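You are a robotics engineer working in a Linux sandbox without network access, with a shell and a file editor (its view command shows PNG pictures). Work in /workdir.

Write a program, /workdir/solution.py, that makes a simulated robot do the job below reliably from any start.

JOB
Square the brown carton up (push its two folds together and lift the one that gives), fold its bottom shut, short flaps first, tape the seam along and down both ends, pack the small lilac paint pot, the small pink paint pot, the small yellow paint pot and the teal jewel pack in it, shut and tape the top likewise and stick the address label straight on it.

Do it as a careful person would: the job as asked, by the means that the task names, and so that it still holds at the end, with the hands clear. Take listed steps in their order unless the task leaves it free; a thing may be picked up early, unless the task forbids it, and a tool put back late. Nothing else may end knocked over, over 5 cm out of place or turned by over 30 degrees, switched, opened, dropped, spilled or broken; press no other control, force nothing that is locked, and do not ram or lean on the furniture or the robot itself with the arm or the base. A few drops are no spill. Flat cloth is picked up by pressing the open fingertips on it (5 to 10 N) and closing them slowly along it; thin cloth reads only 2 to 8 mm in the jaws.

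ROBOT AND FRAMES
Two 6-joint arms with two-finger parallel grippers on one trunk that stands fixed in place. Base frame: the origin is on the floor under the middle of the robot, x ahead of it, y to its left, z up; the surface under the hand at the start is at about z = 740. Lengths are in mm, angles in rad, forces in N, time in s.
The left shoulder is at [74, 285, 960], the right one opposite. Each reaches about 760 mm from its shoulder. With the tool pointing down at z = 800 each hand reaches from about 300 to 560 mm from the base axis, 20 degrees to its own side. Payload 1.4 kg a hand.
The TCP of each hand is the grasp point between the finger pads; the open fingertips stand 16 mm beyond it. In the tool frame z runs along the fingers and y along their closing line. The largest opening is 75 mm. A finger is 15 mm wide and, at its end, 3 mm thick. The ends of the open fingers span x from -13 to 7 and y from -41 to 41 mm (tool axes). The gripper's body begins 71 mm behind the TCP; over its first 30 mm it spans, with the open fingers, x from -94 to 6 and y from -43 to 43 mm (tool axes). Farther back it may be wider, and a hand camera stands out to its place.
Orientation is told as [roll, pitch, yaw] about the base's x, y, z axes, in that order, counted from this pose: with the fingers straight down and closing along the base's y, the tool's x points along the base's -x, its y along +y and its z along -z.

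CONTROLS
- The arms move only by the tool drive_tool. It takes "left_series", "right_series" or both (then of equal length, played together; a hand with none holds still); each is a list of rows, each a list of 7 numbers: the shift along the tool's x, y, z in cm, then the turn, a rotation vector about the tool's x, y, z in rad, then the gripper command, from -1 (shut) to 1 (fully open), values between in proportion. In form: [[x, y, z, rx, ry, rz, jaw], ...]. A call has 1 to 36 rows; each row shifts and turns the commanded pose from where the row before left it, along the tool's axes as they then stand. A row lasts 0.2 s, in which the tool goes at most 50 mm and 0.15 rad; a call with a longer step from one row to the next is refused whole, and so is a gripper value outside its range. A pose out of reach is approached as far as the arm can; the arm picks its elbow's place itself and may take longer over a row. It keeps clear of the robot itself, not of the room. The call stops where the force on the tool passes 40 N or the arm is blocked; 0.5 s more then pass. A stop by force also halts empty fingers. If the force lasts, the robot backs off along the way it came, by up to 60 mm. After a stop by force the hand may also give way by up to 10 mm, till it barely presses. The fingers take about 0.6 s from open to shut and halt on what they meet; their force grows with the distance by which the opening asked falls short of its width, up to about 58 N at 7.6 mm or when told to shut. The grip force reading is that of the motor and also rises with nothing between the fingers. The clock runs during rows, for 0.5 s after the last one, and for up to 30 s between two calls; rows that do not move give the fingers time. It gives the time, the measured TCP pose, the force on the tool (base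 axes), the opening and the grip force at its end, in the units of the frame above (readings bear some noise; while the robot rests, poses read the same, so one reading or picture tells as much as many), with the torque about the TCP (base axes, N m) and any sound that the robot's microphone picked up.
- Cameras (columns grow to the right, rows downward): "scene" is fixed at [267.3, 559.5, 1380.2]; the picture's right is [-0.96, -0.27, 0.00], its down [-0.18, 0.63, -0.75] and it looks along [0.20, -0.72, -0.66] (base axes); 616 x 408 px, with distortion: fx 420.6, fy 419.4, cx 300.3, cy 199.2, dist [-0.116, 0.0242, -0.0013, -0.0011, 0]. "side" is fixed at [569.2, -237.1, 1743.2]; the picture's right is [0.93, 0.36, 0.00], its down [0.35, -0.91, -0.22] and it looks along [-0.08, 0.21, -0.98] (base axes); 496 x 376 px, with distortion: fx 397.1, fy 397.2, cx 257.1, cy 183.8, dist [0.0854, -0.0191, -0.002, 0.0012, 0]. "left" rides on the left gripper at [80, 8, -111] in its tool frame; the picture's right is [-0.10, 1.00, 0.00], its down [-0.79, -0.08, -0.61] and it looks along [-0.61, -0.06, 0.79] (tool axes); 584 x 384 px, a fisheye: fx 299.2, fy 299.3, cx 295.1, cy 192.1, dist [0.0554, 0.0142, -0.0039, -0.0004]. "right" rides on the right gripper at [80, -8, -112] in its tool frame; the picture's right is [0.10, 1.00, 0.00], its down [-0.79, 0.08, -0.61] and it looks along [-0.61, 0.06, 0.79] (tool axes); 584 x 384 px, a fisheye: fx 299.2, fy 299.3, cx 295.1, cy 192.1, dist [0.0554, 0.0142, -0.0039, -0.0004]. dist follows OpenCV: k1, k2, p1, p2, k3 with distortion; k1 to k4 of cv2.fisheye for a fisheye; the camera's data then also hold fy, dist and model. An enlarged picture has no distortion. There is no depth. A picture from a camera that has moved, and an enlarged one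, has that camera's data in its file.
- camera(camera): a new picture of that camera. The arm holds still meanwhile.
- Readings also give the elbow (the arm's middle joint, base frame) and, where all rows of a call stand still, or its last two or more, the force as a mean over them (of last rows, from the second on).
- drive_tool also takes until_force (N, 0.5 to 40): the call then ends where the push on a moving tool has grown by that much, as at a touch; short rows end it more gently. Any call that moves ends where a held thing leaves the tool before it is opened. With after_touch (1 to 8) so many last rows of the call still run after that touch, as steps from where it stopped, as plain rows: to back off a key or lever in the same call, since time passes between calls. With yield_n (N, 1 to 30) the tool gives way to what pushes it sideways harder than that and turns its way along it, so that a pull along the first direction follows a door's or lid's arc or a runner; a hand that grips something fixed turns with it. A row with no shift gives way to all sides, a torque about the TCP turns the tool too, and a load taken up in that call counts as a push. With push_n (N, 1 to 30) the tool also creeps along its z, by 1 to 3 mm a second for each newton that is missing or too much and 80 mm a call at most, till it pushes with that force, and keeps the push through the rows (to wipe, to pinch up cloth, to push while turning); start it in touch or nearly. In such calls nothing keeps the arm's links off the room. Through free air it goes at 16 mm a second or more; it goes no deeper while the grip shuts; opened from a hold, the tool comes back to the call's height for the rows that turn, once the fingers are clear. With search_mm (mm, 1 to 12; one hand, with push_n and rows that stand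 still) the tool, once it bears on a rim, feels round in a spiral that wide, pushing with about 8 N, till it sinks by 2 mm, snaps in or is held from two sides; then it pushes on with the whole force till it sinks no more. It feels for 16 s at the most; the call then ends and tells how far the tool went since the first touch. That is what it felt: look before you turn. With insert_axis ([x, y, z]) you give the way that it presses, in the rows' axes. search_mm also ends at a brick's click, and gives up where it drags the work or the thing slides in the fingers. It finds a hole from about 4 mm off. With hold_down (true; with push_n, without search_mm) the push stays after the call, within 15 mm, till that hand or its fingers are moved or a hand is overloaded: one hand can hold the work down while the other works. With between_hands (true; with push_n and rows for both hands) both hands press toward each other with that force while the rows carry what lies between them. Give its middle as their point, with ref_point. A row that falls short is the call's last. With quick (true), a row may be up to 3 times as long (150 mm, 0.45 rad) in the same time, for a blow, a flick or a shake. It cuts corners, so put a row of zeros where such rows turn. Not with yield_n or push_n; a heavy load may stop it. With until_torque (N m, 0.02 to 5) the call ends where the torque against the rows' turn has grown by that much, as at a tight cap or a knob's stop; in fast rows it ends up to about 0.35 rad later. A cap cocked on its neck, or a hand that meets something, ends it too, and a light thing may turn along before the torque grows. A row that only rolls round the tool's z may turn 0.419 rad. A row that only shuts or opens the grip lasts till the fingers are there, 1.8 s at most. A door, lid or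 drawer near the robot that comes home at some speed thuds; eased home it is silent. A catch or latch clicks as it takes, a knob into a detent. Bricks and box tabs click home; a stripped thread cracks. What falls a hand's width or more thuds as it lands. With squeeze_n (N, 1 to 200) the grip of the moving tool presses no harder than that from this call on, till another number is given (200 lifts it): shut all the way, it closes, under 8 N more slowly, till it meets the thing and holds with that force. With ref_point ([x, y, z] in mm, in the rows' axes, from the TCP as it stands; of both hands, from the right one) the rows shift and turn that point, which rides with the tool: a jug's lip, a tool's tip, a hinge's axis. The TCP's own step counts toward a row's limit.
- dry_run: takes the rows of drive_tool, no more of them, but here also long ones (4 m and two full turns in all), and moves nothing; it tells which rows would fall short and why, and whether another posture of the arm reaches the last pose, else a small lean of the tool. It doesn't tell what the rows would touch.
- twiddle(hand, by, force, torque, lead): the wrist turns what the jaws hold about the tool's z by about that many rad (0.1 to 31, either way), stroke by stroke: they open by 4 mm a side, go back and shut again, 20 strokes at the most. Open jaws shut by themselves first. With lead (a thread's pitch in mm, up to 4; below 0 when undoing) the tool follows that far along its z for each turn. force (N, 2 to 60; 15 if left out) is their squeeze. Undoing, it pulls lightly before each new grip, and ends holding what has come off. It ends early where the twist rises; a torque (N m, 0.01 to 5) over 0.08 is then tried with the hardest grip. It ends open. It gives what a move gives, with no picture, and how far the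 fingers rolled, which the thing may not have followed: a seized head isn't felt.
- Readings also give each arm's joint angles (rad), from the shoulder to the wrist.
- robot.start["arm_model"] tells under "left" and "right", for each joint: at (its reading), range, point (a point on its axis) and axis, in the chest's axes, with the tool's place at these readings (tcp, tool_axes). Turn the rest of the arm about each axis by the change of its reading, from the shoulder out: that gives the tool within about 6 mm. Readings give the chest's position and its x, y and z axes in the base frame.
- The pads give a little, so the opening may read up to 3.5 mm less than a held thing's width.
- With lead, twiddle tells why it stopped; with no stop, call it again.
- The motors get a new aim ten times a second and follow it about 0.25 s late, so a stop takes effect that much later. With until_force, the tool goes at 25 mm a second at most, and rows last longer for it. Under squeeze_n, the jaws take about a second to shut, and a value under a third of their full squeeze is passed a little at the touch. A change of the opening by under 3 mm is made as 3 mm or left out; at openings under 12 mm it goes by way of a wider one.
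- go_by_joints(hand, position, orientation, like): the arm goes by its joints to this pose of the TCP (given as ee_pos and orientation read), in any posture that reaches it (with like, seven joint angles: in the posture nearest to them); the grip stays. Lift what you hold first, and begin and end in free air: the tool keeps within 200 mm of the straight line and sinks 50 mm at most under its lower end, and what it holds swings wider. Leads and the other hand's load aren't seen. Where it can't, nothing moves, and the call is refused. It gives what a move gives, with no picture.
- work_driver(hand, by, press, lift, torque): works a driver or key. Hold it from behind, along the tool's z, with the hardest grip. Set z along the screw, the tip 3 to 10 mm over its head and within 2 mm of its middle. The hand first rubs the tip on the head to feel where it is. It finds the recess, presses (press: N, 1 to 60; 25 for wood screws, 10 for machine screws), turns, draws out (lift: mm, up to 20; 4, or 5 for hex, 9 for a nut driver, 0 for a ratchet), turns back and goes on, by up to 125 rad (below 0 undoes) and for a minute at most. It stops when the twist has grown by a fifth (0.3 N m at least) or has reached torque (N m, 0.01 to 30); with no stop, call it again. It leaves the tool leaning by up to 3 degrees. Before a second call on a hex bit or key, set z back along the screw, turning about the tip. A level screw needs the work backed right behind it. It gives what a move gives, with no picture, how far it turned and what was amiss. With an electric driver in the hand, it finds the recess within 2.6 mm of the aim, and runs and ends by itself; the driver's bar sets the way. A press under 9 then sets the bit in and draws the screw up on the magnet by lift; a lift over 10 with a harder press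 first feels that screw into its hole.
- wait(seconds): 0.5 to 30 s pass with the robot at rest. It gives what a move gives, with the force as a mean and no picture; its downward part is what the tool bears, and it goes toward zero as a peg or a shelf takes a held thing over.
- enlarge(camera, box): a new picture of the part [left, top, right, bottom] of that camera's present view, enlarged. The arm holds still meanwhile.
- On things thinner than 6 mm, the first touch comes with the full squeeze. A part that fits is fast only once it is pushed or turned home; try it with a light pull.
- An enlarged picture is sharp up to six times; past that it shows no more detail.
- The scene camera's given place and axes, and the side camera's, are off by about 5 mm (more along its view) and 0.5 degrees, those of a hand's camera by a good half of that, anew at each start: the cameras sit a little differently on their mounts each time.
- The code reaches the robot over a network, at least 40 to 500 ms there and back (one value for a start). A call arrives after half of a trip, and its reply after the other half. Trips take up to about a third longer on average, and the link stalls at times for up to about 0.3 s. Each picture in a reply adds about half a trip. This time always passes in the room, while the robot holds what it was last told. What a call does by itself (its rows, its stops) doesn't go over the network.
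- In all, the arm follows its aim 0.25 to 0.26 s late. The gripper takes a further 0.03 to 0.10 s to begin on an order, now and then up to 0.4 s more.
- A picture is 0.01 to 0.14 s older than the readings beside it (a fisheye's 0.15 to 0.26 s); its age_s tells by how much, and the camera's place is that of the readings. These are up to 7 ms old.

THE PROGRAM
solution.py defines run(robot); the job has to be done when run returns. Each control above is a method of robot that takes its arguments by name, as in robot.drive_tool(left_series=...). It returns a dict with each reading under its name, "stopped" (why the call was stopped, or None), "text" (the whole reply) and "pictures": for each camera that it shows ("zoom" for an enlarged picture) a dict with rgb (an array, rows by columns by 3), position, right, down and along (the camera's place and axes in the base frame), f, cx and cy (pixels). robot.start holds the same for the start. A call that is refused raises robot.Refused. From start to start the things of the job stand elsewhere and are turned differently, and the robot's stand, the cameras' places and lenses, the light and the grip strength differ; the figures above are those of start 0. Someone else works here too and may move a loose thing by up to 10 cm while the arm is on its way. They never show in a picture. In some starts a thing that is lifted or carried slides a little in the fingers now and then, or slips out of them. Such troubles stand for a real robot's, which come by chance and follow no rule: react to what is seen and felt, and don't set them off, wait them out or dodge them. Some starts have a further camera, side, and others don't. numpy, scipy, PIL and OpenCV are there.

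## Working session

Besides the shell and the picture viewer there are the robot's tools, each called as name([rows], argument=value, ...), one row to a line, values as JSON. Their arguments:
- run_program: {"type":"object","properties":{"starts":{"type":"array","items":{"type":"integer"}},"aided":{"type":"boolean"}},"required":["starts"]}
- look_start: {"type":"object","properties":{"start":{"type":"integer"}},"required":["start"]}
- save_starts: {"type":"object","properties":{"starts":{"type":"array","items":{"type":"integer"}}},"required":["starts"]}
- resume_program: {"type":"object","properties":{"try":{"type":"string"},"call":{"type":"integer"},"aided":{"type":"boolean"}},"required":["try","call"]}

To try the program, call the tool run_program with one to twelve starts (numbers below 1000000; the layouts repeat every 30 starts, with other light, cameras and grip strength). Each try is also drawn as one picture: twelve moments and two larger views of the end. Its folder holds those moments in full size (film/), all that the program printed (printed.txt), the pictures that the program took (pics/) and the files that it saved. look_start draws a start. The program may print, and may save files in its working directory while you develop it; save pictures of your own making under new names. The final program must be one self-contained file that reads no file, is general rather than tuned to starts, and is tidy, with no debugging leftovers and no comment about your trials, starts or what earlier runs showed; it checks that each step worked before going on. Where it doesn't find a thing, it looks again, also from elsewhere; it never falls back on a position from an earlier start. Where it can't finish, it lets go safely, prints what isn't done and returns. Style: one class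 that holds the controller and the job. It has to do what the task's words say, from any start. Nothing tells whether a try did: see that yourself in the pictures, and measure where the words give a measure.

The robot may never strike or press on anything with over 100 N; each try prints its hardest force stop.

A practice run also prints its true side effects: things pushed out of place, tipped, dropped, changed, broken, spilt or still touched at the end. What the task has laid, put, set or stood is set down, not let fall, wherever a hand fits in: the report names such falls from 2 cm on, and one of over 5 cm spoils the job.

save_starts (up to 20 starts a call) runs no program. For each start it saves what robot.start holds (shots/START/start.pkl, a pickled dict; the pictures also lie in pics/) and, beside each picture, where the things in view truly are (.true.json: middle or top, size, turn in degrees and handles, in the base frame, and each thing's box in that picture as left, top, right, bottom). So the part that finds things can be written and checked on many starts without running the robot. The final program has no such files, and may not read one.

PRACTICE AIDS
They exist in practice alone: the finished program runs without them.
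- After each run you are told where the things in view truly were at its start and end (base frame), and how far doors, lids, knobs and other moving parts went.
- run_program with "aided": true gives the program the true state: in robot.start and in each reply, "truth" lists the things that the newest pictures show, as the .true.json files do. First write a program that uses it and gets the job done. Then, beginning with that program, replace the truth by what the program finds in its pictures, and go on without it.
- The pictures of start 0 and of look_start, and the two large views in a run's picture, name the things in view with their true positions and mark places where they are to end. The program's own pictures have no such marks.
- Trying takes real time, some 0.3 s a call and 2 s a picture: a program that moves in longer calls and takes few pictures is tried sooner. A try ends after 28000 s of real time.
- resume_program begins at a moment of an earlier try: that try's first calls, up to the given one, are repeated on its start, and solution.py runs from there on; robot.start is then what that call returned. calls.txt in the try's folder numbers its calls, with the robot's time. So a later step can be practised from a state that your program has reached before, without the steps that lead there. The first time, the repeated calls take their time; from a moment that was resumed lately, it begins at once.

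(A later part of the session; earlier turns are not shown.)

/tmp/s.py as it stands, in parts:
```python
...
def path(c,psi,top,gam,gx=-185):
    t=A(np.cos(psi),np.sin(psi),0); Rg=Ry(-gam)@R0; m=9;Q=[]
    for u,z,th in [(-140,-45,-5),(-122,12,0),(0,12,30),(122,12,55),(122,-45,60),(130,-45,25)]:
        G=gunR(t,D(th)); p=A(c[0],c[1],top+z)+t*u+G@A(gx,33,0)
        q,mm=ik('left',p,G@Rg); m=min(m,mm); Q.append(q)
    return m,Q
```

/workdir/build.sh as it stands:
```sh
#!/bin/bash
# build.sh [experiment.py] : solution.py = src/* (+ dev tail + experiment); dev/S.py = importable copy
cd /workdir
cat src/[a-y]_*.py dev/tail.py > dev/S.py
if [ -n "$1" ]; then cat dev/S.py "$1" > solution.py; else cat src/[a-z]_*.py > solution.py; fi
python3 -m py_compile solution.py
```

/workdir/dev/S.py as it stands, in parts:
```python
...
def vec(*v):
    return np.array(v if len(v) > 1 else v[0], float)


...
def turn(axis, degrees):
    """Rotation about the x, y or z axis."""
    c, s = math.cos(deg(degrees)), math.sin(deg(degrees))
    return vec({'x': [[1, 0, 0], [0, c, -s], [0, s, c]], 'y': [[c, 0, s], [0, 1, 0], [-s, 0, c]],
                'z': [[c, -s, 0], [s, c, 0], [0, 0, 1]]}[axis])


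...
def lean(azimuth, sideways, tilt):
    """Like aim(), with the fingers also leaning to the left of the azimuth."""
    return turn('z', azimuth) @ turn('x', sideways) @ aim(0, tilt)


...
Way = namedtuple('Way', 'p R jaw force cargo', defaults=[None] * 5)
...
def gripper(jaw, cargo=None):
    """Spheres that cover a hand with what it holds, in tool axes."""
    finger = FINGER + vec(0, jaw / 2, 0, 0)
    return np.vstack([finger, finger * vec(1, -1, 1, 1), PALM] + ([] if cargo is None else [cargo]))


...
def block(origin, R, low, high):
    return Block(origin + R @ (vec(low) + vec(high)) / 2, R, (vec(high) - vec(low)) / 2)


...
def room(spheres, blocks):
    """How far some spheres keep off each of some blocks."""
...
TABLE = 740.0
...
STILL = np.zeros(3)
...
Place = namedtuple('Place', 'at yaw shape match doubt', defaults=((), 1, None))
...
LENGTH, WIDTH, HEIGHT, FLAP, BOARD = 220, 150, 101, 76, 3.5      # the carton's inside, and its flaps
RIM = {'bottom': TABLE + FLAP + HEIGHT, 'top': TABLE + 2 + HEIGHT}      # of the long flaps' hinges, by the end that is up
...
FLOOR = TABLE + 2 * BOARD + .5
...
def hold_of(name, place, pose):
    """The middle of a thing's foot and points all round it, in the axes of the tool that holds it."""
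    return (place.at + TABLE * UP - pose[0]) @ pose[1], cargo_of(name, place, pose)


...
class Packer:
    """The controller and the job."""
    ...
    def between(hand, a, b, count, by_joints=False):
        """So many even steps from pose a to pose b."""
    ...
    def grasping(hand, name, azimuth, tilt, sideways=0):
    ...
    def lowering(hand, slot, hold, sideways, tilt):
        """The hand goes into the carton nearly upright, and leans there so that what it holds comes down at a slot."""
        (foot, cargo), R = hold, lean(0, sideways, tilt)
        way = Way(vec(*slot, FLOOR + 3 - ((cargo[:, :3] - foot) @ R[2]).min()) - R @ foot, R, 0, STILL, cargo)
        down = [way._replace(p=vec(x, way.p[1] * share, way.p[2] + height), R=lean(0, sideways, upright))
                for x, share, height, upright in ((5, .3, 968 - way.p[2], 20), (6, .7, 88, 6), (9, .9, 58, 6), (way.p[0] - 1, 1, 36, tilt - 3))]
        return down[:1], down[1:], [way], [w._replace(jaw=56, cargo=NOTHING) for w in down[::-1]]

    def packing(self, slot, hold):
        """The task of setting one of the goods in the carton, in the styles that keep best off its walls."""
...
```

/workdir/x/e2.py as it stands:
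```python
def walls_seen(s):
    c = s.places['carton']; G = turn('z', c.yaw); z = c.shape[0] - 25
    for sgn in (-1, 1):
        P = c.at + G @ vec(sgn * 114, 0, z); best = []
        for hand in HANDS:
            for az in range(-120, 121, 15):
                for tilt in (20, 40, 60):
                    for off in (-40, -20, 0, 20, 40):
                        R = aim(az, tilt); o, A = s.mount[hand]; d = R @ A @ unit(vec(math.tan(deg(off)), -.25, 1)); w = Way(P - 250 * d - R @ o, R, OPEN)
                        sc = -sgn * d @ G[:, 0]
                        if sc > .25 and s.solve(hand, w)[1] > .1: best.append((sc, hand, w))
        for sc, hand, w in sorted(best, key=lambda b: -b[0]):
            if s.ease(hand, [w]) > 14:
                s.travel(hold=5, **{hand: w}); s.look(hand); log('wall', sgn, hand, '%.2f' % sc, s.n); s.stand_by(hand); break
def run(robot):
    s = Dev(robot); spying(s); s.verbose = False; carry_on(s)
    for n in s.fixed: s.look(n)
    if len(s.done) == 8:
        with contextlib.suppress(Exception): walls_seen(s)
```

```bash
cd /workdir; cat src/e_find.py; sed -n 1,140p src/b_see.py
```

```text
    # ------------------------------------------------------------ keeping track of things

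    def inset(self, points):
        """How far points lie inside the table's near and side edges."""
        own = (points - self.table.at) @ turn('z', self.table.yaw)
        return np.minimum(own[..., 0], np.minimum(own[..., 1], self.table.shape[0] - own[..., 1]))

    def note(self, name, place):
        self.places[name], self.things[name] = place, blocks_of(name, place)
        return place

    def forget(self, name):
        self.things.pop(name, None)
        return self.places.pop(name)

    def search(self, views, name, allowed=True):
        """Find a thing anywhere on the table."""
        kind = KINDS[name]
        for guess in scout(views, kind.marks, kind.yaws, (self.inset(MAP) > 10) & allowed):
            if guess.match > .05:
                place = fit(views, kind.model, guess._replace(shape=(2,) * (name == 'blank')), (5, *kind.spread))
                if place.match > kind.least - .05 and place.doubt[:2].max() < 4:
                    return place
        return None

    def map_table(self, shots):
        """Find the table and everything on it, and level the calibration by them."""
        shots, found = [self.tinted(shot) for shot in shots], {}
        small = ('tape gun', 'label', *GOODS)
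        for names, reaches in ((small[:1], (20, 14, 10, 7, 5, 4)), (small, (8, 6, 4, 3, 3)), ((*small, 'blank', 'card'), ())):
            views = [self.place(shot) for shot in shots]
            self.table = table_frame(views)
            found.update((name, place) for name in names if name not in found
                         for place in [self.search(views, name)] if place)
            self.level(shots, found, reaches)
        for name, place in found.items():
            self.note(name, fit(views, KINDS[name].model, place, (2, *KINDS[name].spread)))
        corner, axes, width = self.table.at, turn('z', self.table.yaw), self.table.shape[0]
        self.things['room'] = [block(corner, axes, (-900, -500, 0), (1500, 2, 2000))]
        beside = ((MAP - corner) @ axes)[(votes(views, 'teal', TABLE + 20) > .3) & (self.inset(MAP) < 0)]
        beside = beside[(beside[:, 0] > 0) & (beside[:, 1] > width)]
        if len(beside) > 100:
            low, high = np.percentile(beside, (1, 99), 0)
            self.things['room'].append(block(corner, axes, (*low[:2] - 10, 0), (*high[:2] + 10, TABLE + 45)))
        for h in HANDS:
            self.goal[h] = Way(*self.pose(h), *self.goal[h][2:])

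    def pictures_of(self, point):
        """Views from the fixed cameras, and from the hand cameras that face a point."""
        names = list(self.fixed)
        for h in HANDS:
            (p, R), (offset, axes) = self.pose(h), self.mount[h]
            if unit(point - p - R @ offset) @ R @ axes[:, 2] > .55:
                names.append(h)
        return [self.look(name) for name in names]

    def watch(self, hand, point, distance, aside=0):
        """Take a hand to where its camera has a clear view of a point."""
        offset, axes = self.mount[hand]
        ahead = bearing(point - BASE[hand]) + aside
        for share, tilt, swing in itertools.product((1, .8, 1.25, 1.6), (25, 10, 40, 55, 0), (0, 20, -20, 40, -40)):
            R = aim(ahead - SIDE[hand] * swing, tilt)
            way = Way(point - R @ (axes @ unit((0, -.3, 1)) * distance * share + offset), R, OPEN, STILL)
            if self.ease(hand, [way], floor=25) > 25:
                with contextlib.suppress(Trouble):
                    return self.travel(hold=4, **{hand: way})
                break
        return self.travel(hold=4, **{hand: PARK[hand]})

    def middle(self, name):
        blocks = self.things[name]
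        return np.mean([b.centre for b in blocks], 0)

    def track(self, views, name):
        """A thing's place in some views: where it was last, or else near there. None if it is not made out."""
        def best(starts, spread):
            return max((fit(views, kind.model, start, spread) for start in starts), key=lambda place: place.match)

        kind, last = KINDS[name], self.places[name]
        found = [best([last], (6, *kind.spread))]
        if name == 'blank' and found[0].match < .75:
            found.append(best([last._replace(shape=(opening,)) for opening in (2, 12, 25, 40, 55, 70, 85)], (14, 6, 6)))
        if max(place.match for place in found) < (.62 if name == 'carton' else .72):
            near = norm(MAP - last.at) < 280
            if name in ('blank', 'carton'):
                lump = [('brown', TABLE + 12 + (self.middle(name)[2] - TABLE) * .8, np.vstack([ring(35), ring(75)]))]
                peak = (next(scout(views, lump, [0], (self.inset(MAP) > 0) & near)).at - self.middle(name))[:2]
                for shape in [last.shape] + [place.shape for place in found[1:] if abs(place.shape[0] - last.shape[0]) > 10]:
                    starts = [nudged(last._replace(shape=shape), np.r_[xy, yaw, np.zeros(len(shape))])
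                              for yaw in (0, -20, 20, -40, 40) for xy in np.vstack([(0, 0), peak, peak + ring(45, count=6)])]
                    found.append(best([best(starts, np.r_[30, 15, np.minimum(kind.spread[1:], 2)])], (6, *kind.spread)))
            if name != 'carton':
                found += filter(None, [self.search(views, name, near)])
        place = max(found, key=lambda place: place.match)
        if norm(place.at - last.at) > 6:
            place = best([place], (6, *kind.spread))
        return place if place.match > kind.least and place.doubt[:2].max() < 2.2 else None

    def locate(self, name, hands=HANDS):
        """Measure a thing's place anew; where that fails, some hands go to look from elsewhere."""
        for aside in (0, 35, -35, None):
            place = self.track(self.pictures_of(self.middle(name)), name)
            if place:
                return self.note(name, place)
            if aside is not None:
                for h in hands:
                    self.watch(h, self.middle(name), 400, aside)
        raise Trouble(f'the {name} is not to be seen')

    def inspect(self, name, hands=HANDS):
        """Step back and measure a thing's place."""
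        for h in hands:
            self.watch(h, self.middle(name), 400)
        return self.locate(name, hands)

    def tell_apart(self, states):
        """Of some places, each under the name of its kind, keep the one that the pictures bear out; returns that name."""
        for name, place in states.items():
            self.note(name, place)
        middle = np.mean([self.middle(name) for name in states], 0)
        for aside in (0, 35, -35):
            for h in HANDS:
                self.watch(h, middle, 400, aside)
            views = self.pictures_of(middle)
            found = {name: place for name in states for place in [self.track(views, name)] if place}
            if found:
                for name in states:
                    self.forget(name)
                name = max(found, key=lambda name: found[name].match)
                self.note(name, found[name])
                return name
        raise Trouble('the carton is not to be seen')

    def seek(self, name):
        """Look all over the table for a thing that has not been seen."""
        for x, y in ((200, 150), (400, 150), (120, 330), (300, 380), (150, 750), (400, 750)):
            point = self.table.at + turn('z', self.table.yaw) @ vec(x, y, TABLE)
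            self.watch('right' if y < 500 else 'left', point, 330)
            place = self.search(self.pictures_of(point), name)
            if place:
                return self.note(name, place)
        raise Trouble(f'the {name} is nowhere to be seen')

# ---------------------------------------------------------------- finding things

# Log red/green and log blue/green of each colour, counted from the table's, and how far they may be off.
COLOURS = {'green': (0, 0, .11, .09), 'brown': (.42, -.2, .19, .19), 'lilac': (.38, .6, .25, .28),
           'pink': (.88, .48, .32, .24), 'yellow': (.33, -1.5, .25, .8), 'teal': (-.8, .17, .55, .2),
           'red': (1.05, .08, .42, .22), 'plain': (.18, .11, .12, .12)}
MAP_LOW, MAP_STEP, MAP_SIZE = vec(80, -620), 4, (250, 330)
MAP = grid(vec(*MAP_LOW, 0), vec(0, MAP_STEP, 0), vec(MAP_STEP, 0, 0), *MAP_SIZE[::-1])
Place = namedtuple('Place', 'at yaw shape match doubt', defaults=((), 1, None))


def tints(rgb):
    logs = np.log(cv2.GaussianBlur(rgb.astype(np.float32), (0, 0), .6) + 3)
    return np.dstack([logs[..., 0] - logs[..., 1], logs[..., 2] - logs[..., 1], logs[..., 1]])


def table_tint(pictures):
    pixels = np.vstack([tints(rgb)[::4, ::4].reshape(-1, 3) for rgb in pictures])
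    return np.median(pixels[(abs(pixels[:, 0] + .25) < .15) & (pixels[:, 1] < -.02) & (pixels[:, 2] > 4)], 0).astype(np.float32)


def likeness(tint, colour):
    """How much (0 to 1) each pixel is of a colour; 'dark' and 'white' are kinds of plain."""
    if colour in ('dark', 'white'):
        light = np.clip(tint[..., 2] / .3 + 2.5, 0, 1)
        return (1 - light) * likeness(tint * .5 + (.09, .055, 0), 'plain') if colour == 'dark' else light * likeness(tint, 'plain')
    red, blue, by_red, by_blue = COLOURS[colour]
    like = np.clip(2 - 1.5 * np.hypot((tint[..., 0] - red) / by_red, (tint[..., 1] - blue) / by_blue), 0, 1)
    return like if colour not in ('green', 'brown') else like * np.clip(tint[..., 2] / .2 + 7, 0, 1)


def in_view(view, points, pixels):
    inside = (pixels >= 1).all(-1) & (pixels < vec(view.rgb.shape[1::-1]) - 2).all(-1)
    return inside & (unit(points - view.at) @ view.R[:, 2] > .3)


def votes(views, colour, z):
    """A map of the plane at height z: positive where the views show the colour, negative where they show another."""
    points, total, weight = MAP + z * UP, 0, .5
    for view in views:
        pixels = project(view, points)
        tint, seen = lookup(view.tint, pixels), in_view(view, points, pixels)
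        like = likeness(tint, colour)
        other = np.maximum(likeness(tint, 'green'), .4 * (1 - likeness(tint, 'dark'))) * (1 - like)
        total, weight = total + seen * (like - other), weight + seen * (like + other)
    return (total / weight).astype(np.float32)


def scout(views, marks, yaws, allowed):
    """The likeliest places for a pattern of (colour, height, points) among the allowed cells of the map."""
    maps = [np.pad(votes(views, colour, z), 100, constant_values=-1) for colour, z, _ in marks]
    scores = np.zeros((len(yaws), *MAP_SIZE), np.float32)
    for yaw, score in zip(yaws, scores):
        for plane, (_, _, points) in zip(maps, marks):
            for i, j in (vec(points) @ turn('z', yaw)[:2, :2].T / MAP_STEP + 100.5).astype(int):
                score += plane[i:i + MAP_SIZE[0], j:j + MAP_SIZE[1]] / len(points) / len(marks)
    best = np.where(allowed, scores.max(0), -1)
    for _ in range(3):
        cell = np.unravel_index(best.argmax(), MAP_SIZE)
        yield Place(MAP[cell], yaws[scores[:, cell[0], cell[1]].argmax()], (), best[cell])
        best[norm(MAP - MAP[cell]) < 70] = -1


def outline(faces):
    """Points all round each face (faces by points by 3)."""
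    count = max(1, 40 // faces.shape[1])
    shares = ((np.arange(count) + .5) / count)[:, None]
    sides = faces[:, :, None] + (np.roll(faces, -1, 1) - faces)[:, :, None] * shares
    return sides.reshape(len(faces), -1, 3)


def edges(view, colour, faces, reach):
    """Where the picture has the silhouette of some faces: which outline points show, their normals, and by how
    many pixels the edge lies outside of each (nan where there is none)."""
    points, corners = outline(faces), project(view, faces)
    pixels, count = project(view, points), points.shape[1] // faces.shape[1]
    along = (project(view, points + np.repeat(np.roll(faces, -1, 1) - faces, count, 1) * .01) - pixels) * 100 / count
    spaced = np.diff((np.cumsum(norm(along), 1) / 4).astype(int), axis=1, prepend=0) > 0
    mask = np.zeros(view.rgb.shape[:2], np.uint8)
    for ends, sides in zip(corners, pixels.reshape(*corners.shape[:2], count, 2)):
        ring = np.concatenate([ends[:, None], sides], 1).reshape(-1, 2)
        cv2.fillPoly(mask, [np.round(ring * 8).astype(np.int32)], 1, shift=3)
    mask = cv2.morphologyEx(mask, cv2.MORPH_CLOSE, disc(3))
    normals = unit(along + 1e-9)[..., ::-1] * (1, -1)
    side = (lookup(mask, pixels - 2.5 * normals, cv2.INTER_NEAREST).astype(int)
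            - lookup(mask, pixels + 2.5 * normals, cv2.INTER_NEAREST))
    shown = spaced & (side != 0) & in_view(view, points, pixels + 4 * normals) & in_view(view, points, pixels - 4 * normals)
    normals = (normals * side[..., None])[shown]
    if not shown.any():
        return shown, normals, np.zeros(0)
    steps = np.arange(-reach - 3, reach + 4)
    line = pixels[shown][:, None] + normals[:, None] * steps[:, None]
    tint = lookup(view.tint, line)
    like = likeness(tint, colour)
    hidden = likeness(tint, 'dark') * (colour != 'white') + ~in_view(view, points[shown][:, None], line)
    window = np.lib.stride_tricks.sliding_window_view(like, 7, 1)
    drop = (window[..., :3].sum(-1) - window[..., 4:].sum(-1)) / 3
    best = (drop - .3 * abs(steps[3:-3]) / reach).argmax(1)
    rows = np.arange(len(best))
    rgb = lookup(view.rgb, line)[rows[:, None], best[:, None] + np.arange(7)].astype(float)
    change = (np.diff(rgb, axis=1) * (rgb[:, 5:] - rgb[:, :2]).mean(1, keepdims=True)).sum(-1).clip(0) ** 2 + 1e-6
    offsets = steps[best] + change @ (np.arange(6) + .5) / change.sum(1)
    offsets[(drop[rows, best] < .4) | (hidden[rows, best + 5] + hidden[rows, best + 6] > .6)] = np.nan
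    clear = hidden[:, reach:reach + 7].sum(1) < 1
    if colour != 'white':
        clear &= likeness(tint[:, :reach + 2], 'white').mean(1) < .7
    shown[shown] = clear
    return shown, normals[clear], offsets[clear]


def nudged(place, step):
    """A place moved by a step in x, y, yaw and the numbers of its shape."""
    return place._replace(at=place.at + vec(*step[:2], 0), yaw=place.yaw + step[2], shape=vec(place.shape) + step[3:])


def posed(model, place):
    return [(colour, faces @ turn('z', place.yaw).T + place.at) for colour, faces in model(*place.shape)]


def edge_terms(views, model, place, reach):
    """Weighted equations from the edges within reach (mm) of a model's silhouettes: their slopes by the place and
    by their view's pose, their offsets and their views; last, the share of the outline that lies on edges,
    for which views that hardly show the thing count little."""
    count = 3 + len(place.shape)
    rows, tally = [np.zeros((0, count + 8))], np.zeros((len(views), 2))
    others = [posed(model, nudged(place, step)) for step in np.eye(count) * .01]
    for k, (colour, faces) in enumerate(posed(model, place)):
        points = outline(faces)
        moves = vec([outline(other[k][1]) - points for other in others]) * 100
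        for index, view in enumerate(views):
            scale = view.f[0] / norm(points.mean((0, 1)) - view.at)
            pixels = int(np.clip(reach * scale, 2, 24))
            shown, normals, offsets = edges(view, colour, faces, pixels)
            found = np.isfinite(offsets)
            tally[index] += (abs(offsets) < max(2, 3 * scale)).sum(), len(offsets)
            if found.any():
                at, offsets = points[shown][found], offsets[found]
                shifted = project(view, at + np.eye(3)[:, None] * .1) - project(view, at)
                slope = (shifted * normals[found]).sum(-1).T * 10
                weight = 1 / np.sqrt((1 + (3 * offsets / pixels) ** 2) * (1 + len(at) / 20)) / max(1, pixels / 4)
```

```bash
cd /workdir; grep -n "def hold_of" -A12 src/*.py | head -30; grep -n "^def lean" -A6 src/a_math.py;  grep -n "^def aim" -A6 src/a_math.py; grep -n "^def gripper" -A16 src/a_math.py; sed -n 175,300p src/b_see.py
```

```text
src/b_see.py:276:def hold_of(name, place, pose):
src/b_see.py-277-    """The middle of a thing's foot and points all round it, in the axes of the tool that holds it."""
src/b_see.py-278-    return (place.at + TABLE * UP - pose[0]) @ pose[1], cargo_of(name, place, pose)
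src/b_see.py-279-
src/b_see.py-280-
src/b_see.py-281-def table_frame(views):
src/b_see.py-282-    """The near right corner of the green table top, its yaw and its width."""
src/b_see.py-283-    green = cv2.morphologyEx((votes(views, 'green', TABLE) > .5).astype(np.uint8), cv2.MORPH_OPEN, disc(2))
src/b_see.py-284-    patches = ndimage.label(green)[0]
src/b_see.py-285-    points = MAP_LOW + MAP_STEP * np.argwhere((np.bincount(patches.ravel())[patches] > 600) & (patches > 0))
src/b_see.py-286-    if len(points) < 3000:
src/b_see.py-287-        raise Trouble('the table is not seen')
src/b_see.py-288-    hull = points[spatial.ConvexHull(points).vertices]
74:def lean(azimuth, sideways, tilt):
75-    """Like aim(), with the fingers also leaning to the left of the azimuth."""
76-    return turn('z', azimuth) @ turn('x', sideways) @ aim(0, tilt)
77-
78-
79-# ---------------------------------------------------------------- the arms
80-
69:def aim(azimuth, tilt, roll=0):
70-    """Tool axes with the fingers tilted from straight down toward the azimuth."""
71-    return turn('z', azimuth) @ turn('y', -tilt) @ FINGERS_DOWN @ turn('z', roll)
72-
73-
74-def lean(azimuth, sideways, tilt):
75-    """Like aim(), with the fingers also leaning to the left of the azimuth."""
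155:def gripper(jaw, cargo=None):
156-    """Spheres that cover a hand with what it holds, in tool axes."""
157-    finger = FINGER + vec(0, jaw / 2, 0, 0)
158-    return np.vstack([finger, finger * vec(1, -1, 1, 1), PALM] + ([] if cargo is None else [cargo]))
159-
160-
161-def body(c, jaw, cargo=None):
162-    """Spheres that cover a hand and then its arm."""
163-    hand = gripper(jaw, cargo)
164-    o, axis = c.origins, np.cross(c.origins[4] - c.origins[3], c.axes[3]) / 74
165-    share, fork = np.arange(8)[:, None] / 7, o[2] + (o[3] - o[2]) * .08 + np.cross(o[3] - o[2], c.axes[2]) * .22
166-    arm = np.vstack([o[1] + (o[2] - o[1]) * share[:6], o[2], fork + (o[3] - fork) * share,
167-                     (o[3] + o[4]) / 2 + axis * 20, o[4], o[4] + axis * 45, o[4] + axis * 70])
168-    return np.vstack([np.c_[c.p + hand[:, :3] @ c.R.T, hand[:, 3]], np.c_[arm, ARM]])
169-
170-
171-def apart(some, others):
def slab(x0, x1, y0, y1, low, high):
    """The faces of a box."""
    plan = [(x0, y0), (x1, y0), (x1, y1), (x0, y1)]
    sides = [[(*a, low), (*b, low), (*b, high), (*a, high)] for a, b in zip(plan, plan[1:] + plan[:1])]
    return np.vstack([flat(plan, high), sides])


LENGTH, WIDTH, HEIGHT, FLAP, BOARD = 220, 150, 101, 76, 3.5      # the carton's inside, and its flaps
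RIM = {'bottom': TABLE + FLAP + HEIGHT, 'top': TABLE + 2 + HEIGHT}      # of the long flaps' hinges, by the end that is up


def walls(opening):
    """For each wall of the carton's cross-section, a long one first: its ends and its outward normal."""
    along, across = vec(LENGTH, 0, 0), WIDTH * heading(180 - opening)
    corners = -along / 2 + vec([0 * along, along, along + across, across])
    return [(a, b, np.cross(unit(b - a), UP)) for a, b in zip(corners, np.roll(corners, -1, 0))]


def lying_carton(opening):
    """x runs from the middle of the wall that it lies on toward the fold that stays down."""
    depth = (HEIGHT / 2 + FLAP) * UP
    faces = vec([vec([a - depth, b - depth, b + depth, a + depth]) + out * BOARD for a, b, out in walls(opening)])
    return [('brown', faces[..., [0, 2, 1]] + UP * (TABLE + BOARD + .8))]


def standing_carton(rim, opening, *flaps):
    """The flaps at the upper end, in the order: right, far, left, near, as seen along x."""
    faces = []
    for k, ((a, b, out), angle) in enumerate(zip(walls(opening), flaps)):
        hinge, slot = UP * (rim - 4 * (k % 2)), unit(b - a) * 2
        tip = hinge + FLAP * (UP * math.cos(deg(angle)) - out * math.sin(deg(angle)))
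        faces += [vec([a + UP * TABLE, b + UP * TABLE, b + hinge, a + hinge]) + out * BOARD,
                  vec([a + slot + hinge, b - slot + hinge, b - slot + tip, a + slot + tip]) + out * BOARD * .7]
    return [('brown', vec(faces) - WIDTH / 2 * heading(180 - opening))]


def lying_blocks(opening):
    shift, rise = WIDTH * heading(180 - opening)[:2]
    return [((min(shift, 0) - 114, -127, TABLE), (max(shift, 0) + 114, 127, TABLE + 9 + rise))]


def standing_blocks(rim, opening, *flaps):
    shear, long, short = abs(heading(opening)[0]) * WIDTH / 2, heading(min(flaps[::2])), heading(min(flaps[1::2]))
    x, y = 114 + shear + FLAP * max(0, -short[1]), 79 + FLAP * max(0, -long[1])
    return [((-x, -y, TABLE), (x, y, rim + 2 + FLAP * max(0, long[0], short[0])))]


# For each kind of thing: its pattern, the yaws to try, its model, how far its yaw and shape may be off from one
# look to the next, the blocks (low, high) that it fills, and the least share of its outline that has to match.
Kind = namedtuple('Kind', 'marks yaws model spread blocks least', defaults=[.5])
KINDS = {f'{colour} pot': Kind([(colour, 778, ring(10)), ('white', 778, ring(20))], [0],
                               lambda colour=colour: [(colour, flat(ring(16, count=20), 778.5))], (.01,),
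                               lambda: [((-21, -21, TABLE), (21, 21, 778))]) for colour in ('lilac', 'pink', 'yellow')}
KINDS['jewel pack'] = Kind(
    [('teal', 766, lattice((-31, 31), (-18, 0, 18))), ('teal', 750, lattice((-28, 0, 28), (-15, 15)))], range(0, 180, 10),
    lambda: [('teal', slab(-35, 35, -22.5, 22.5, TABLE, 766))], (8,), lambda: [((-35, -23, TABLE), (35, 23, 766))], .38)
KINDS['label'] = Kind(
    [('white', 815, lattice((-52, -25, 0, 25, 52), (-33, 33))),
     ('dark', 815, np.vstack([lattice((-15, 20, 55), (-48, 48)), lattice([70], (-30, 0, 30))]))], range(-60, 80, 6),
    lambda: [('white', flat([(-58, -38.5), (58, -38.5), (58, 38.5), (-58, 38.5)], 815.5))], (4,),
    lambda: [((-36, -60, TABLE), (88, 60, 815)), ((-57, -38, 813), (0, 38, 816))], .28)
KINDS['tape gun'] = Kind(
    [('red', 795, ring(24, -105, 60)), ('red', 772, lattice(range(-285, -170, 20), (28, 38)))], range(-40, 130, 4),
    lambda: [('red', flat(ring(37, -105, 60, 20), 794)), ('red', slab(-293, -164.5, 23.5, 43.5, 752, 786))], (4,),
    lambda: [((-295, 22, TABLE), (-160, 44, 786)), ((-160, 5, TABLE), (-50, 114, 798)), ((-60, -13, TABLE), (13, 50, 795))])
KINDS['blank'] = Kind(
    [('brown', 748, lattice(range(-248, 110, 43), (-114, 0, 114))),
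     ('green', TABLE, np.vstack([lattice(range(-248, 110, 43), (-140, 140)), lattice((-275, 125), range(-100, 101, 40))]))],
    range(30, 210, 4), lying_carton, (4, 3), lying_blocks)
KINDS['carton'] = Kind(None, None, standing_carton, (5, .01, 3, 8, 8, 8, 8), standing_blocks)
KINDS['card'] = Kind(
    [('white', 755, lattice([7], range(-200, 201, 40))), ('white', 960, lattice([150], range(-200, 201, 40))),
     ('green', TABLE, np.vstack([lattice([-12], range(-200, 201, 40)), lattice((0, 20), (-228, 228))]))], range(-40, 90, 3),
    lambda: [('white', vec([[(0, -213, 746), (168, -213, 983), (168, 213, 983), (0, 213, 746)]]))], (4,),
    lambda: [((x - 2, -214, TABLE), (175, 214, TABLE + 6 + (x + 28) * 1.41)) for x in range(0, 168, 28)], .2)


def blocks_of(name, place):
    return [block(place.at, turn('z', place.yaw), *box) for box in KINDS[name].blocks(*place.shape)]


HANDLE, ROLLER = vec(-197, 33, 765), vec(0, 0, 769)      # in the frame of the lying gun
GUN_GRIP = HANDLE - 5 * UP, aim(180, -1)                 # the left hand's pose on it, once it has sagged
GUN_TILTS = 5, 15, 25, -5, 35, -15
FLOOR = TABLE + 2 * BOARD + .5


def held_gun(pitch, rise):
    return [(colour, (faces - HANDLE) @ turn('y', pitch).T + HANDLE + rise * UP) for colour, faces in KINDS['tape gun'].model()]


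def cargo_of(name, place, pose):
    """Points all round a thing, in the axes of the tool that holds it."""
    points = shell(blocks_of(name, place))
    return np.c_[(points[:, :3] - pose[0]) @ pose[1], points[:, 3]]


def gun_cargo(p, R):
    return cargo_of('tape gun', Place(STILL, 0), (p, R))


def hold_of(name, place, pose):
    """The middle of a thing's foot and points all round it, in the axes of the tool that holds it."""
    return (place.at + TABLE * UP - pose[0]) @ pose[1], cargo_of(name, place, pose)


def table_frame(views):
    """The near right corner of the green table top, its yaw and its width."""
    green = cv2.morphologyEx((votes(views, 'green', TABLE) > .5).astype(np.uint8), cv2.MORPH_OPEN, disc(2))
    patches = ndimage.label(green)[0]
    points = MAP_LOW + MAP_STEP * np.argwhere((np.bincount(patches.ravel())[patches] > 600) & (patches > 0))
    if len(points) < 3000:
        raise Trouble('the table is not seen')
    hull = points[spatial.ConvexHull(points).vertices]

    def hugging(yaw):
        own = hull @ turn('z', yaw)[:2, :2]
        return sum(np.ptp(own[own[:, k] < own[:, k].min() + 8, 1 - k]) for k in (0, 1))

    yaws = np.arange(-20, 65, .5)
    scores = vec([hugging(yaw) for yaw in yaws])
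    yaw = yaws[scores > scores.max() * .97].mean()
    own = hull @ turn('z', yaw)[:2, :2]
    return Place(turn('z', yaw) @ vec(*own.min(0) - 2, 0), yaw, (np.ptp(own[:, 1]) + 4,))
```

```bash
cd /workdir; cat dev/ideal.py | head -120; grep -h "inside" runs/10[03]_start*/log.txt | awk '{print}' | awk 'NF>12' | cut -c1-170 | head -30
```

```text
"""python3 ../dev/ideal.py [layouts] [-v] : the whole job with an ideal robot; reports reach and clearance problems"""
from see1 import *
import see1, io
def _fit(views,model,place,spread,reach=None):
    f=sys._getframe(1).f_code.co_name
    return place._replace(match=0 if f=='label_on_feeder' else 1-.01*(len(place.shape)==6 and (place.shape[2]==5)+(place.shape[4]==5))-(len(place.shape)==2 and place.shape[0]!=0)*.1)
import S as SS
SS.fit=_fit
class Ideal(Dev):
    verbose=None; t=0
    def call(s,control,**k):
        s.t+=k.get('seconds',.3); s.reply=dict(s.reply,t=s.t); return s.reply
    def pose(s,h): return s.goal[h][:2]
    def width(s,h): return s.goal[h].jaw or (21.8 if h=='left' else 43)
    def look(s,n): return make_view(n,s.robot.start['pictures'][n])
    def track(s,v,name): return s.places[name]._replace(doubt=None)
    def settle(s,*h,**k): s.t+=1.2
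    def save(s,name=''): pass
    def play(s,plans,**k):
        st=[f.name for f in traceback.extract_stack() if f.filename.endswith('S.py') and f.name not in('move','g','_follow','follow','swing_to','attempt')]
        leg=[f.frame.f_locals['leg'] for f in __import__('inspect').stack(0) if f.function=='_follow']
        free='travel' in st or 'convey' in st; worst={}
        for steps in zip(*plans.values()):
            for h,(c,w,b) in zip(plans,steps): s.command[h],s.goal[h],s.bias[h]=c,w,b
            for h,(c,w,b) in zip(plans,steps):
                q,m=s.solve(h,w); names=['table','chest','shoulder','arm']+[n for n,bs in s.things.items() for _ in bs]; g=s.gaps(h,q,Way(),() if free else ('table',))
                qc=inverse(h,*c)[0]; cb=body(chain(h,qc),w.jaw); o=HANDS[h=='left']; ob=body(chain(o,inverse(o,*s.command[o])[0]),s.goal[o].jaw)
                for n,v in list(zip(names,g))+[('margin',100*m+2),('cmdchest',clearance(cb,CHEST).min()+8),('cmdarm',(spatial.distance.cdist(cb[:,:3],ob[:,:3])-cb[:,3:]-ob[:,3]).min())]:
                    if v<0 and (free or n not in (s.working,'blank','carton') and not(n=='table' and s.cargo[h] is not None)) and v<worst.get((h,n),0): worst[h,n]=v
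        worst={k:v for k,v in worst.items() if v<{'blank':-8,'arm':-29}.get(k[1],-3) or k[1] in('margin','cmdarm','cmdchest')}
        if worst: s.out.append(f' !{[n for n in st if n not in ("travel","approach","position")][-1]}{leg or ""} '+' '.join(f'{h[0]}:{n}{v:.0f}' for (h,n),v in worst.items()))
        s.t+=.2*len(next(iter(plans.values())))+.8; s.heard+='rip'+'snap'*(getattr(s,'stop',None) is not None and tuple(s.stop[:3:2])==(132,25)); s.reply=dict(s.reply,t=s.t)
    def approach(s,name,*a,**k): s.working=name; return super().approach(name,*a,**k)
    def choose_station(s,name,*a,**k):
        t=time.process_time(); r=Packer.choose_station(s,name,*a,**k); f=[x.name for x in traceback.extract_stack() if x.name not in('g','position','set_up','choose_station')][-1]
        v=s.rehearse(name,r[0],a[2],GOODS)[0]
        if r[0] is not s.places[name] or v<8 or time.process_time()-t>4: s.out.append(f'{f[-5:]}{brief(r[0])}{min(v,14):.0f}'+('' if r[1] is r[0] else ' via'+brief(r[1]))+('' if r[0] is not s.places[name] else ' stay')+(f' cpu{time.process_time()-t:.0f}' if time.process_time()-t>4 else ''))
        return r
    def stage(s,st):
        r=Packer.stage(s,st); s.out.append('%.1f'%r[0]) if r[0]<1 else 0; return r
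    def tell_apart(s,st):
        s.forget('blank'); s.note('carton',st['carton']); [s.watch(h,s.middle('carton'),400) for h in HANDS]; return 'carton'
    def draw_in(s,name):
        p=s.places[name]; h0={h:s.goal[h].p for h in HANDS}; s.legs=None; super().draw_in(name); s.note(name,p._replace(at=p.at+s.drawn*(1,1,0))); s.out.append('drawn '+name+brief(p)+brief(s.places[name]))
    def follow(s,plan,leg,*a,**k):
        for l in plan.values():
            if len(l)==5 and len(l[3])==3: s.drawn=l[3][-1].p-l[2][0].p
        return super().follow(plan,leg,*a,**k)
    def feel_gun(s): s.hold_gun(vec(-199,33.7,759.5),aim(180,3)); return 3
    def relocate(s,name,*a): p=s.places[name]; r=super().relocate(name,*a); s.out.append('reloc '+name.split()[0]+'(%d %d>%d %d)'%(*p.at[:2],*s.places[name].at[:2])); return r
STEPS=[('erect',),('close_bottom',),('flip',),('pack',),('close_top',),('stick_label',),('return_gun',)]
def setup(n):
    s,_=mapped(n,Ideal); s.out=[]; s.working=None; s.packed=[]; s.heard=''; s.gun_grip=GUN_GRIP; s.stop=None; s.closed={'bottom':0,'top':0}; s.slips=0; s.label_skew=None; s.depth=0; s.gun_home=s.places['tape gun']
    s.things['room'][0]=block(s.table.at,turn('z',s.table.yaw),(-900,-500,0),(1500,2,2000))
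    for h in HANDS: s.goal[h]=PARK[h]._replace(jaw=OPEN,force=STILL); s.command[h]=PARK[h][:2]
    s.close_bottom=lambda:s.close('bottom',s.turning(),50); s.close_top=lambda:s.close('top',s.labelling())
    return s
def job(n):
    s=setup(n); t0=time.process_time()
    for step in STEPS:
        try: getattr(s,step[0])(*step[1:])
        except Exception as e:
            s.out.append(f'FAILED {step[0]} {e!r} '+str([(f.name,f.lineno) for f in traceback.extract_tb(e.__traceback__) if f.name!='g'][-4:])); break
    return f'== {n}: sim {s.t:.0f} cpu {time.process_time()-t0:.0f}: '+'; '.join(k for k,_ in itertools.groupby(s.out)).replace(';   !','\n   !')
if __name__=='__main__':
    ns=[int(a) for a in sys.argv[1:] if a.isdigit()] or LAYS
    for r in pmap(job,ns): print(r)
   inside yellow [-23. -41. 765.] jewel [-51.  39. 760.] -3° lilac [ 12.  30. 763.]
   inside yellow [-23. -41. 765.] jewel [-50.  38. 760.] -4° lilac [ 10.  35. 763.] pink [ 23. -32. 765.]
   inside jewel [-32. -36. 760.] -1° yellow [-26.  36. 765.] pink [ 23.  33. 765.]
   inside jewel [-34. -35. 760.] -1° yellow [-27.  36. 765.] pink [ 21.  34. 765.] lilac [ 24. -33. 765.]
   inside yellow [-26. -37. 765.] pink [-31.  38. 765.] jewel [ 38.  36. 760.] -3°
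   inside yellow [-26. -37. 765.] pink [-31.  38. 765.] jewel [ 37.  36. 760.] -2° lilac [ 23. -34. 765.]
   inside jewel [-35. -37. 760.] 0° lilac [-28.  31. 765.] yellow [ 23.  37. 765.]
   inside jewel [-36. -38. 760.] 0° lilac [-28.  31. 765.] yellow [ 23.  37. 765.] pink [ 23. -32. 765.]
   inside jewel [-35. -32. 761.] -5° pink [-29.  39. 765.] lilac [ 19.  34. 765.]
   inside jewel [-38. -32. 761.] -4° pink [-29.  39. 765.] lilac [ 19.  34. 765.] yellow [ 20. -34. 766.]
   inside lilac [-19. -42. 765.] jewel [-47.  38. 760.] -9° yellow [ 16.  33. 771.]
   inside lilac [-30. -46. 766.] jewel [-49.  38. 760.] -8° yellow [ 11.  46. 763.] pink [ 15. -36. 763.]
   inside yellow [-20. -40. 765.] jewel [-62.  41. 760.] -5° pink [  8.  32. 763.]
   inside yellow [-21. -40. 765.] jewel [-62.  41. 760.] -6° pink [  7.  33. 763.] lilac [ 26. -32. 765.]
   inside pink [-25. -32. 765.] lilac [-26.  43. 765.] jewel [ 44.  47. 760.] 1°
   inside jewel [-39. -31. 761.] 2° pink [-28.  38. 765.] lilac [ 20.  36. 765.]
   inside jewel [-40. -30. 761.] 1° pink [-28.  38. 765.] lilac [ 21.  36. 765.] yellow [ 19. -37. 765.]
   inside yellow [-22. -36. 765.] pink [-26.  35. 765.] lilac [ 23.  37. 765.]
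   inside yellow [-25. -37. 765.] pink [-26.  35. 765.] lilac [ 22.  36. 765.] jewel [ 36. -34. 760.] -4°
   inside yellow [-19. -34. 764.] pink [-34.  38. 765.] jewel [ 33.  34. 760.] 0°
   inside yellow [-43. -36. 766.] pink [-35.  39. 765.] jewel [ 32.  35. 760.] 0° lilac [ 26. -37. 768.]
   inside jewel [-30. -32. 760.] 0° lilac [-29.  36. 765.] yellow [ 19.  37. 765.]
   inside jewel [-34. -31. 760.] -9° lilac [-29.  36. 765.] yellow [ 19.  37. 765.] pink [ 30. -42. 766.]
   inside pink [-24. -40. 765.] lilac [-33.  39. 766.] jewel [ 32.  42. 760.] -1°
   inside pink [-25. -41. 765.] lilac [-33.  39. 766.] jewel [ 32.  42. 760.] -1° yellow [ 23. -31. 765.]
   inside lilac [-25. -40. 765.] jewel [-41.  34. 760.] -6° yellow [ 36.  31. 769.]
   inside lilac [-24. -39. 765.] jewel [-41.  34. 760.] -6° yellow [ 36.  32. 769.] pink [ 27. -33. 765.]
   inside lilac [-26. -39. 765.] jewel [-39.  37. 760.] 1° yellow [ 20.  34. 765.]
   inside lilac [-26. -39. 765.] jewel [-39.  37. 760.] 1° yellow [ 20.  34. 765.] pink [ 25. -36. 765.]
   inside jewel [-34. -33. 760.] 0° lilac [-28.  37. 765.] yellow [ 20.  36. 765.]
```

```bash
cd /workdir; ./build.sh x/e2.py; cd v; cat > rl.py <<'E'
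import sys; sys.path.insert(0,'../dev')
from S import *
s=Packer.__new__(Packer)
sides = [block(STILL, turn('z', angle), (half, -200, TABLE), (half + 99, 200, RIM['top'] + FLAP)) for angle, half in ((0, 110), (180, 110), (90, 75), (-90, 75))]
for name,gt in (('lilac pot',0),('lilac pot',12),('lilac pot',18),('jewel pack',0),('jewel pack',16)):
  hold = hold_of(name, Place(STILL, 0), s.grasping('right', name, 0, gt)[2][0])
  print(name,gt,hold[0])
  for x in (25,28,31,34,38):
    slot=vec(x,35); o=[]
    for sw in (14,17,20):
      r=[]
      for tilt in range(9,28,3):
        way, spheres = s.lowering('right', slot,hold,sw,tilt)[2][0], gripper(56)
        r.append(room(np.c_[way.p + spheres[:, :3] @ way.R.T, spheres[:, 3]], sides).min())
      o.append('sw%d '%sw+' '.join('%3.0f'%v for v in r))
    print('  x',x,' | '.join(o), 'z %.0f'%way.p[2])
E
python3 rl.py
```

```text
lilac pot 0 [ 0.  0. 33.]
  x 25 sw14   3   2  -4 -11 -17 -23 -28 | sw17   4   2  -4 -11 -17 -23 -28 | sw20   4   2  -4 -11 -17 -23 -28 z 793
  x 28 sw14   1   3  -1  -8 -14 -20 -25 | sw17   1   5  -1  -8 -14 -20 -25 | sw20   1   5  -1  -8 -14 -20 -25 z 793
  x 31 sw14  -2   3   2  -5 -11 -17 -22 | sw17  -2   3   2  -5 -11 -17 -22 | sw20  -2   3   2  -5 -11 -17 -22 z 793
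  x 34 sw14  -5   0   3  -2  -8 -14 -19 | sw17  -5   0   5  -2  -8 -14 -19 | sw20  -5   0   5  -2  -8 -14 -19 z 793
  x 38 sw14  -9  -4   1   2  -4 -10 -15 | sw17  -9  -4   1   2  -4 -10 -15 | sw20  -9  -4   1   2  -4 -10 -15 z 793
lilac pot 12 [ 6.9  0.  32.3]
  x 25 sw14  -3   2   2  -4 -11 -16 -22 | sw17  -3   2   2  -4 -11 -16 -22 | sw20  -3   2   2  -4 -11 -16 -22 z 791
  x 28 sw14  -6  -1   3  -1  -8 -13 -19 | sw17  -6  -1   5  -1  -8 -13 -19 | sw20  -6  -1   5  -1  -8 -13 -19 z 791
  x 31 sw14  -9  -4   2   2  -5 -10 -16 | sw17  -9  -4   2   2  -5 -10 -16 | sw20  -9  -4   2   2  -5 -10 -16 z 791
  x 34 sw14 -12  -7  -1   3  -2  -7 -13 | sw17 -12  -7  -1   4  -2  -7 -13 | sw20 -12  -7  -1   4  -2  -7 -13 z 791
  x 38 sw14 -16 -11  -5   0   2  -3  -9 | sw17 -16 -11  -5   0   2  -3  -9 | sw20 -16 -11  -5   0   2  -3  -9 z 791
lilac pot 18 [10.2  0.  31.4]
  x 25 sw14  -6  -1   3  -1  -7 -13 -19 | sw17  -6  -1   4  -1  -7 -13 -19 | sw20  -6  -1   4  -1  -7 -13 -19 z 790
  x 28 sw14  -9  -4   1   2  -4 -10 -16 | sw17  -9  -4   1   2  -4 -10 -16 | sw20  -9  -4   1   2  -4 -10 -16 z 790
  x 31 sw14 -12  -7  -2   3  -1  -7 -13 | sw17 -12  -7  -2   4  -1  -7 -13 | sw20 -12  -7  -2   4  -1  -7 -13 z 790
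  x 34 sw14 -15 -10  -5   1   2  -4 -10 | sw17 -15 -10  -5   1   2  -4 -10 | sw20 -15 -10  -5   1   2  -4 -10 z 790
  x 38 sw14 -19 -14  -9  -3   2  -0  -6 | sw17 -19 -14  -9  -3   3  -0  -6 | sw20 -19 -14  -9  -3   3  -0  -6 z 790
jewel pack 0 [-9.  0. 18.]
  x 25 sw14  -1  -3  -9 -15 -20 -25 -30 | sw17   3  -3  -9 -15 -20 -25 -30 | sw20   3  -3  -9 -15 -20 -25 -30 z 783
  x 28 sw14  -1  -1  -6 -12 -17 -22 -27 | sw17   3  -0  -6 -12 -17 -22 -27 | sw20   6  -0  -6 -12 -17 -22 -27 z 783
  x 31 sw14  -1  -1  -3  -9 -14 -19 -24 | sw17   3   3  -3  -9 -14 -19 -24 | sw20   5   3  -3  -9 -14 -19 -24 z 783
  x 34 sw14  -1  -1  -1  -6 -11 -16 -21 | sw17   2   3  -0  -6 -11 -16 -21 | sw20   2   6  -0  -6 -11 -16 -21 z 783
  x 38 sw14  -2  -1  -1  -2  -7 -12 -17 | sw17  -2   2   3  -2  -7 -12 -17 | sw20  -2   2   4  -2  -7 -12 -17 z 783
jewel pack 16 [-3.7  0.  19.8]
  x 25 sw14   0  -0  -5 -10 -16 -21 -26 | sw17   4   2  -5 -10 -16 -21 -26 | sw20   6   2  -5 -10 -16 -21 -26 z 778
  x 28 sw14   0  -0  -2  -7 -13 -18 -23 | sw17   3   4  -2  -7 -13 -18 -23 | sw20   3   5  -2  -7 -13 -18 -23 z 778
  x 31 sw14  -0  -0  -1  -4 -10 -15 -20 | sw17  -0   4   1  -4 -10 -15 -20 | sw20  -0   4   1  -4 -10 -15 -20 z 778
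  x 34 sw14  -3  -0  -1  -1  -7 -12 -17 | sw17  -3   1   3  -1  -7 -12 -17 | sw20  -3   1   4  -1  -7 -12 -17 z 778
  x 38 sw14  -7  -3  -1  -1  -3  -8 -13 | sw17  -7  -3   2   3  -3  -8 -13 | sw20  -7  -3   2   3  -3  -8 -13 z 778
```

```bash
cd /workdir/v; cat > rl2.py <<'E'
import sys; sys.path.insert(0,'../dev')
from S import *
s=Packer.__new__(Packer)
sides = [block(STILL, turn('z', angle), (half, -200, TABLE), (half + 99, 200, RIM['top'] + FLAP)) for angle, half in ((0, 110), (180, 110), (90, 75), (-90, 75))]
def low(slot,hold,sideways,tilt,P):
    (foot, cargo), R = hold, lean(0, sideways, tilt)
    way = Way(vec(*slot, FLOOR + 3 - ((cargo[:, :3] - foot) @ R[2]).min()) - R @ foot, R, 0, STILL, cargo)
    return [way._replace(p=vec(x, way.p[1] * share, way.p[2] + height), R=lean(0, sideways, upright)) for x, share, height, upright in P(way,tilt)]+[way]
old=lambda way,tilt:((5, .3, 968 - way.p[2], 20), (6, .7, 88, 6), (9, .9, 58, 6), (way.p[0] - 1, 1, 36, tilt - 3))
new=lambda way,tilt:((5, .3, 968 - way.p[2], 20), (6, .7, 88, 6), (way.p[0]/2+4, .9, 62, tilt/2), (way.p[0] + 3, 1, 42, tilt - 2), (way.p[0] + 2, 1, 20, tilt))
for name,gt,x in (('lilac pot',0,25),('lilac pot',0,30),('lilac pot',12,30),('lilac pot',18,30),('lilac pot',24,30),('jewel pack',0,31),('jewel pack',0,39),('jewel pack',16,39)):
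  hold = hold_of(name, Place(STILL, 0), s.grasping('right', name, 0, gt)[2][0]); slot=vec(x,35)
  st=s.packing(slot,hold)['right'][1][0]; print(name,gt,x,st[2:])
  for P in (old,new):
    ws=low(*st,P); o=[]
    for a,b in zip(ws,ws[1:]):
      for p,R in s.between('right',a,b,2):
        sp=gripper(56); r=room(np.c_[p+sp[:,:3]@R.T,sp[:,3]],sides); c=p+hold[1][:,:3]@R.T
        lowp=c[c[:,2]<788]; o.append('%d/%d/%d[%s]'%(r[0],r[1],r[2:].min(),'%d'%lowp[:,0].min() if len(lowp) else '-'))
    print('    ',' '.join(o),'x',ws[-1].p[0].round())
E
python3 rl2.py
```

```text
lilac pot 0 25 (17.0, 9)
     64/82/28[-] 15/51/20[-] 13/37/14[-] 11/24/10[-] 6/18/9[-] 1/17/8[1] 2/12/8[0] 3/9/8[-1] x 20.0
     64/82/28[-] 15/51/20[-] 9/41/16[-] 5/34/11[-] 2/26/9[-] -1/20/8[-] 0/14/8[5] 1/11/8[3] 2/10/8[2] 3/9/8[-1] x 20.0
lilac pot 0 30 (17.0, 12)
     64/82/28[-] 15/51/20[-] 13/38/15[-] 11/25/10[-] 6/16/9[-] 1/13/8[6] 2/9/7[4] 4/7/7[1] x 23.0
     64/82/28[-] 15/51/20[-] 9/41/16[-] 5/31/10[-] 1/22/9[-] -1/16/8[-] 0/11/7[10] 2/9/7[7] 3/8/7[6] 4/7/7[1] x 23.0
lilac pot 12 30 (17.0, 15)
     63/81/28[-] 15/49/19[-] 13/35/14[-] 11/22/11[-] 5/13/9[-] 0/11/8[6] 1/9/7[7] 2/7/7[7] x 28.0
     63/81/28[-] 15/49/19[-] 9/37/15[-] 4/27/10[-] 0/18/9[-] -2/14/7[-] -1/11/7[10] 0/9/7[10] 1/8/7[9] 2/7/7[7] x 28.0
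lilac pot 18 30 (17.0, 18)
     62/80/28[-] 14/48/19[-] 13/34/14[-] 11/22/11[-] 6/9/9[-] 1/8/7[6] 3/6/7[7] 4/4/7[9] x 30.0
     62/80/28[-] 14/48/19[-] 9/35/14[-] 4/23/10[-] 1/13/9[-] 0/10/7[-] 0/8/7[10] 2/6/7[11] 3/5/7[10] 4/4/7[9] x 30.0
lilac pot 24 30 (17.0, 21)
     63/81/28[-] 15/49/19[-] 13/35/14[-] 11/22/11[-] 7/7/9[-] 4/4/7[27] 5/3/7[7] 7/1/7[9] x 32.0
     63/81/28[-] 15/49/19[-] 10/34/14[-] 5/21/10[-] 3/9/9[-] 1/7/7[-] 3/5/7[11] 5/3/7[11] 6/2/7[10] 7/1/7[9] x 32.0
jewel pack 0 31 (20.0, 9)
     56/74/26[-] 14/38/18[-] 13/24/13[-] 11/13/10[-] 6/11/9[-] 2/13/7[-5] 3/11/7[-6] 4/9/7[-7] x 19.0
     56/74/26[-] 14/38/18[-] 10/29/13[-] 5/23/10[-] 2/17/9[-] 0/16/7[-] 0/13/7[-1] 2/11/7[-3] 3/10/7[-6] 4/9/7[-7] x 19.0
jewel pack 0 39 (20.0, 15)
     57/75/25[-] 14/40/18[-] 13/26/13[-] 11/15/10[-] 6/7/8[-] 2/8/6[2] 3/6/6[1] 5/4/6[-1] x 26.0
     57/75/25[-] 14/40/18[-] 9/28/13[-] 5/19/10[-] 2/12/8[-] 0/11/6[-] 1/8/6[6] 3/6/6[3] 4/5/6[0] 5/4/6[-1] x 26.0
jewel pack 16 39 (20.0, 18)
     55/72/26[-] 14/35/19[-] 13/22/14[-] 11/11/11[-] 6/5/9[-] 2/7/7[2] 3/5/7[2] 5/3/7[3] x 29.0
     55/72/26[-] 14/35/19[-] 9/23/13[-] 5/14/10[-] 2/8/9[-] 0/9/7[-] 1/7/7[6] 3/5/7[5] 4/4/7[4] 5/3/7[3] x 29.0
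```

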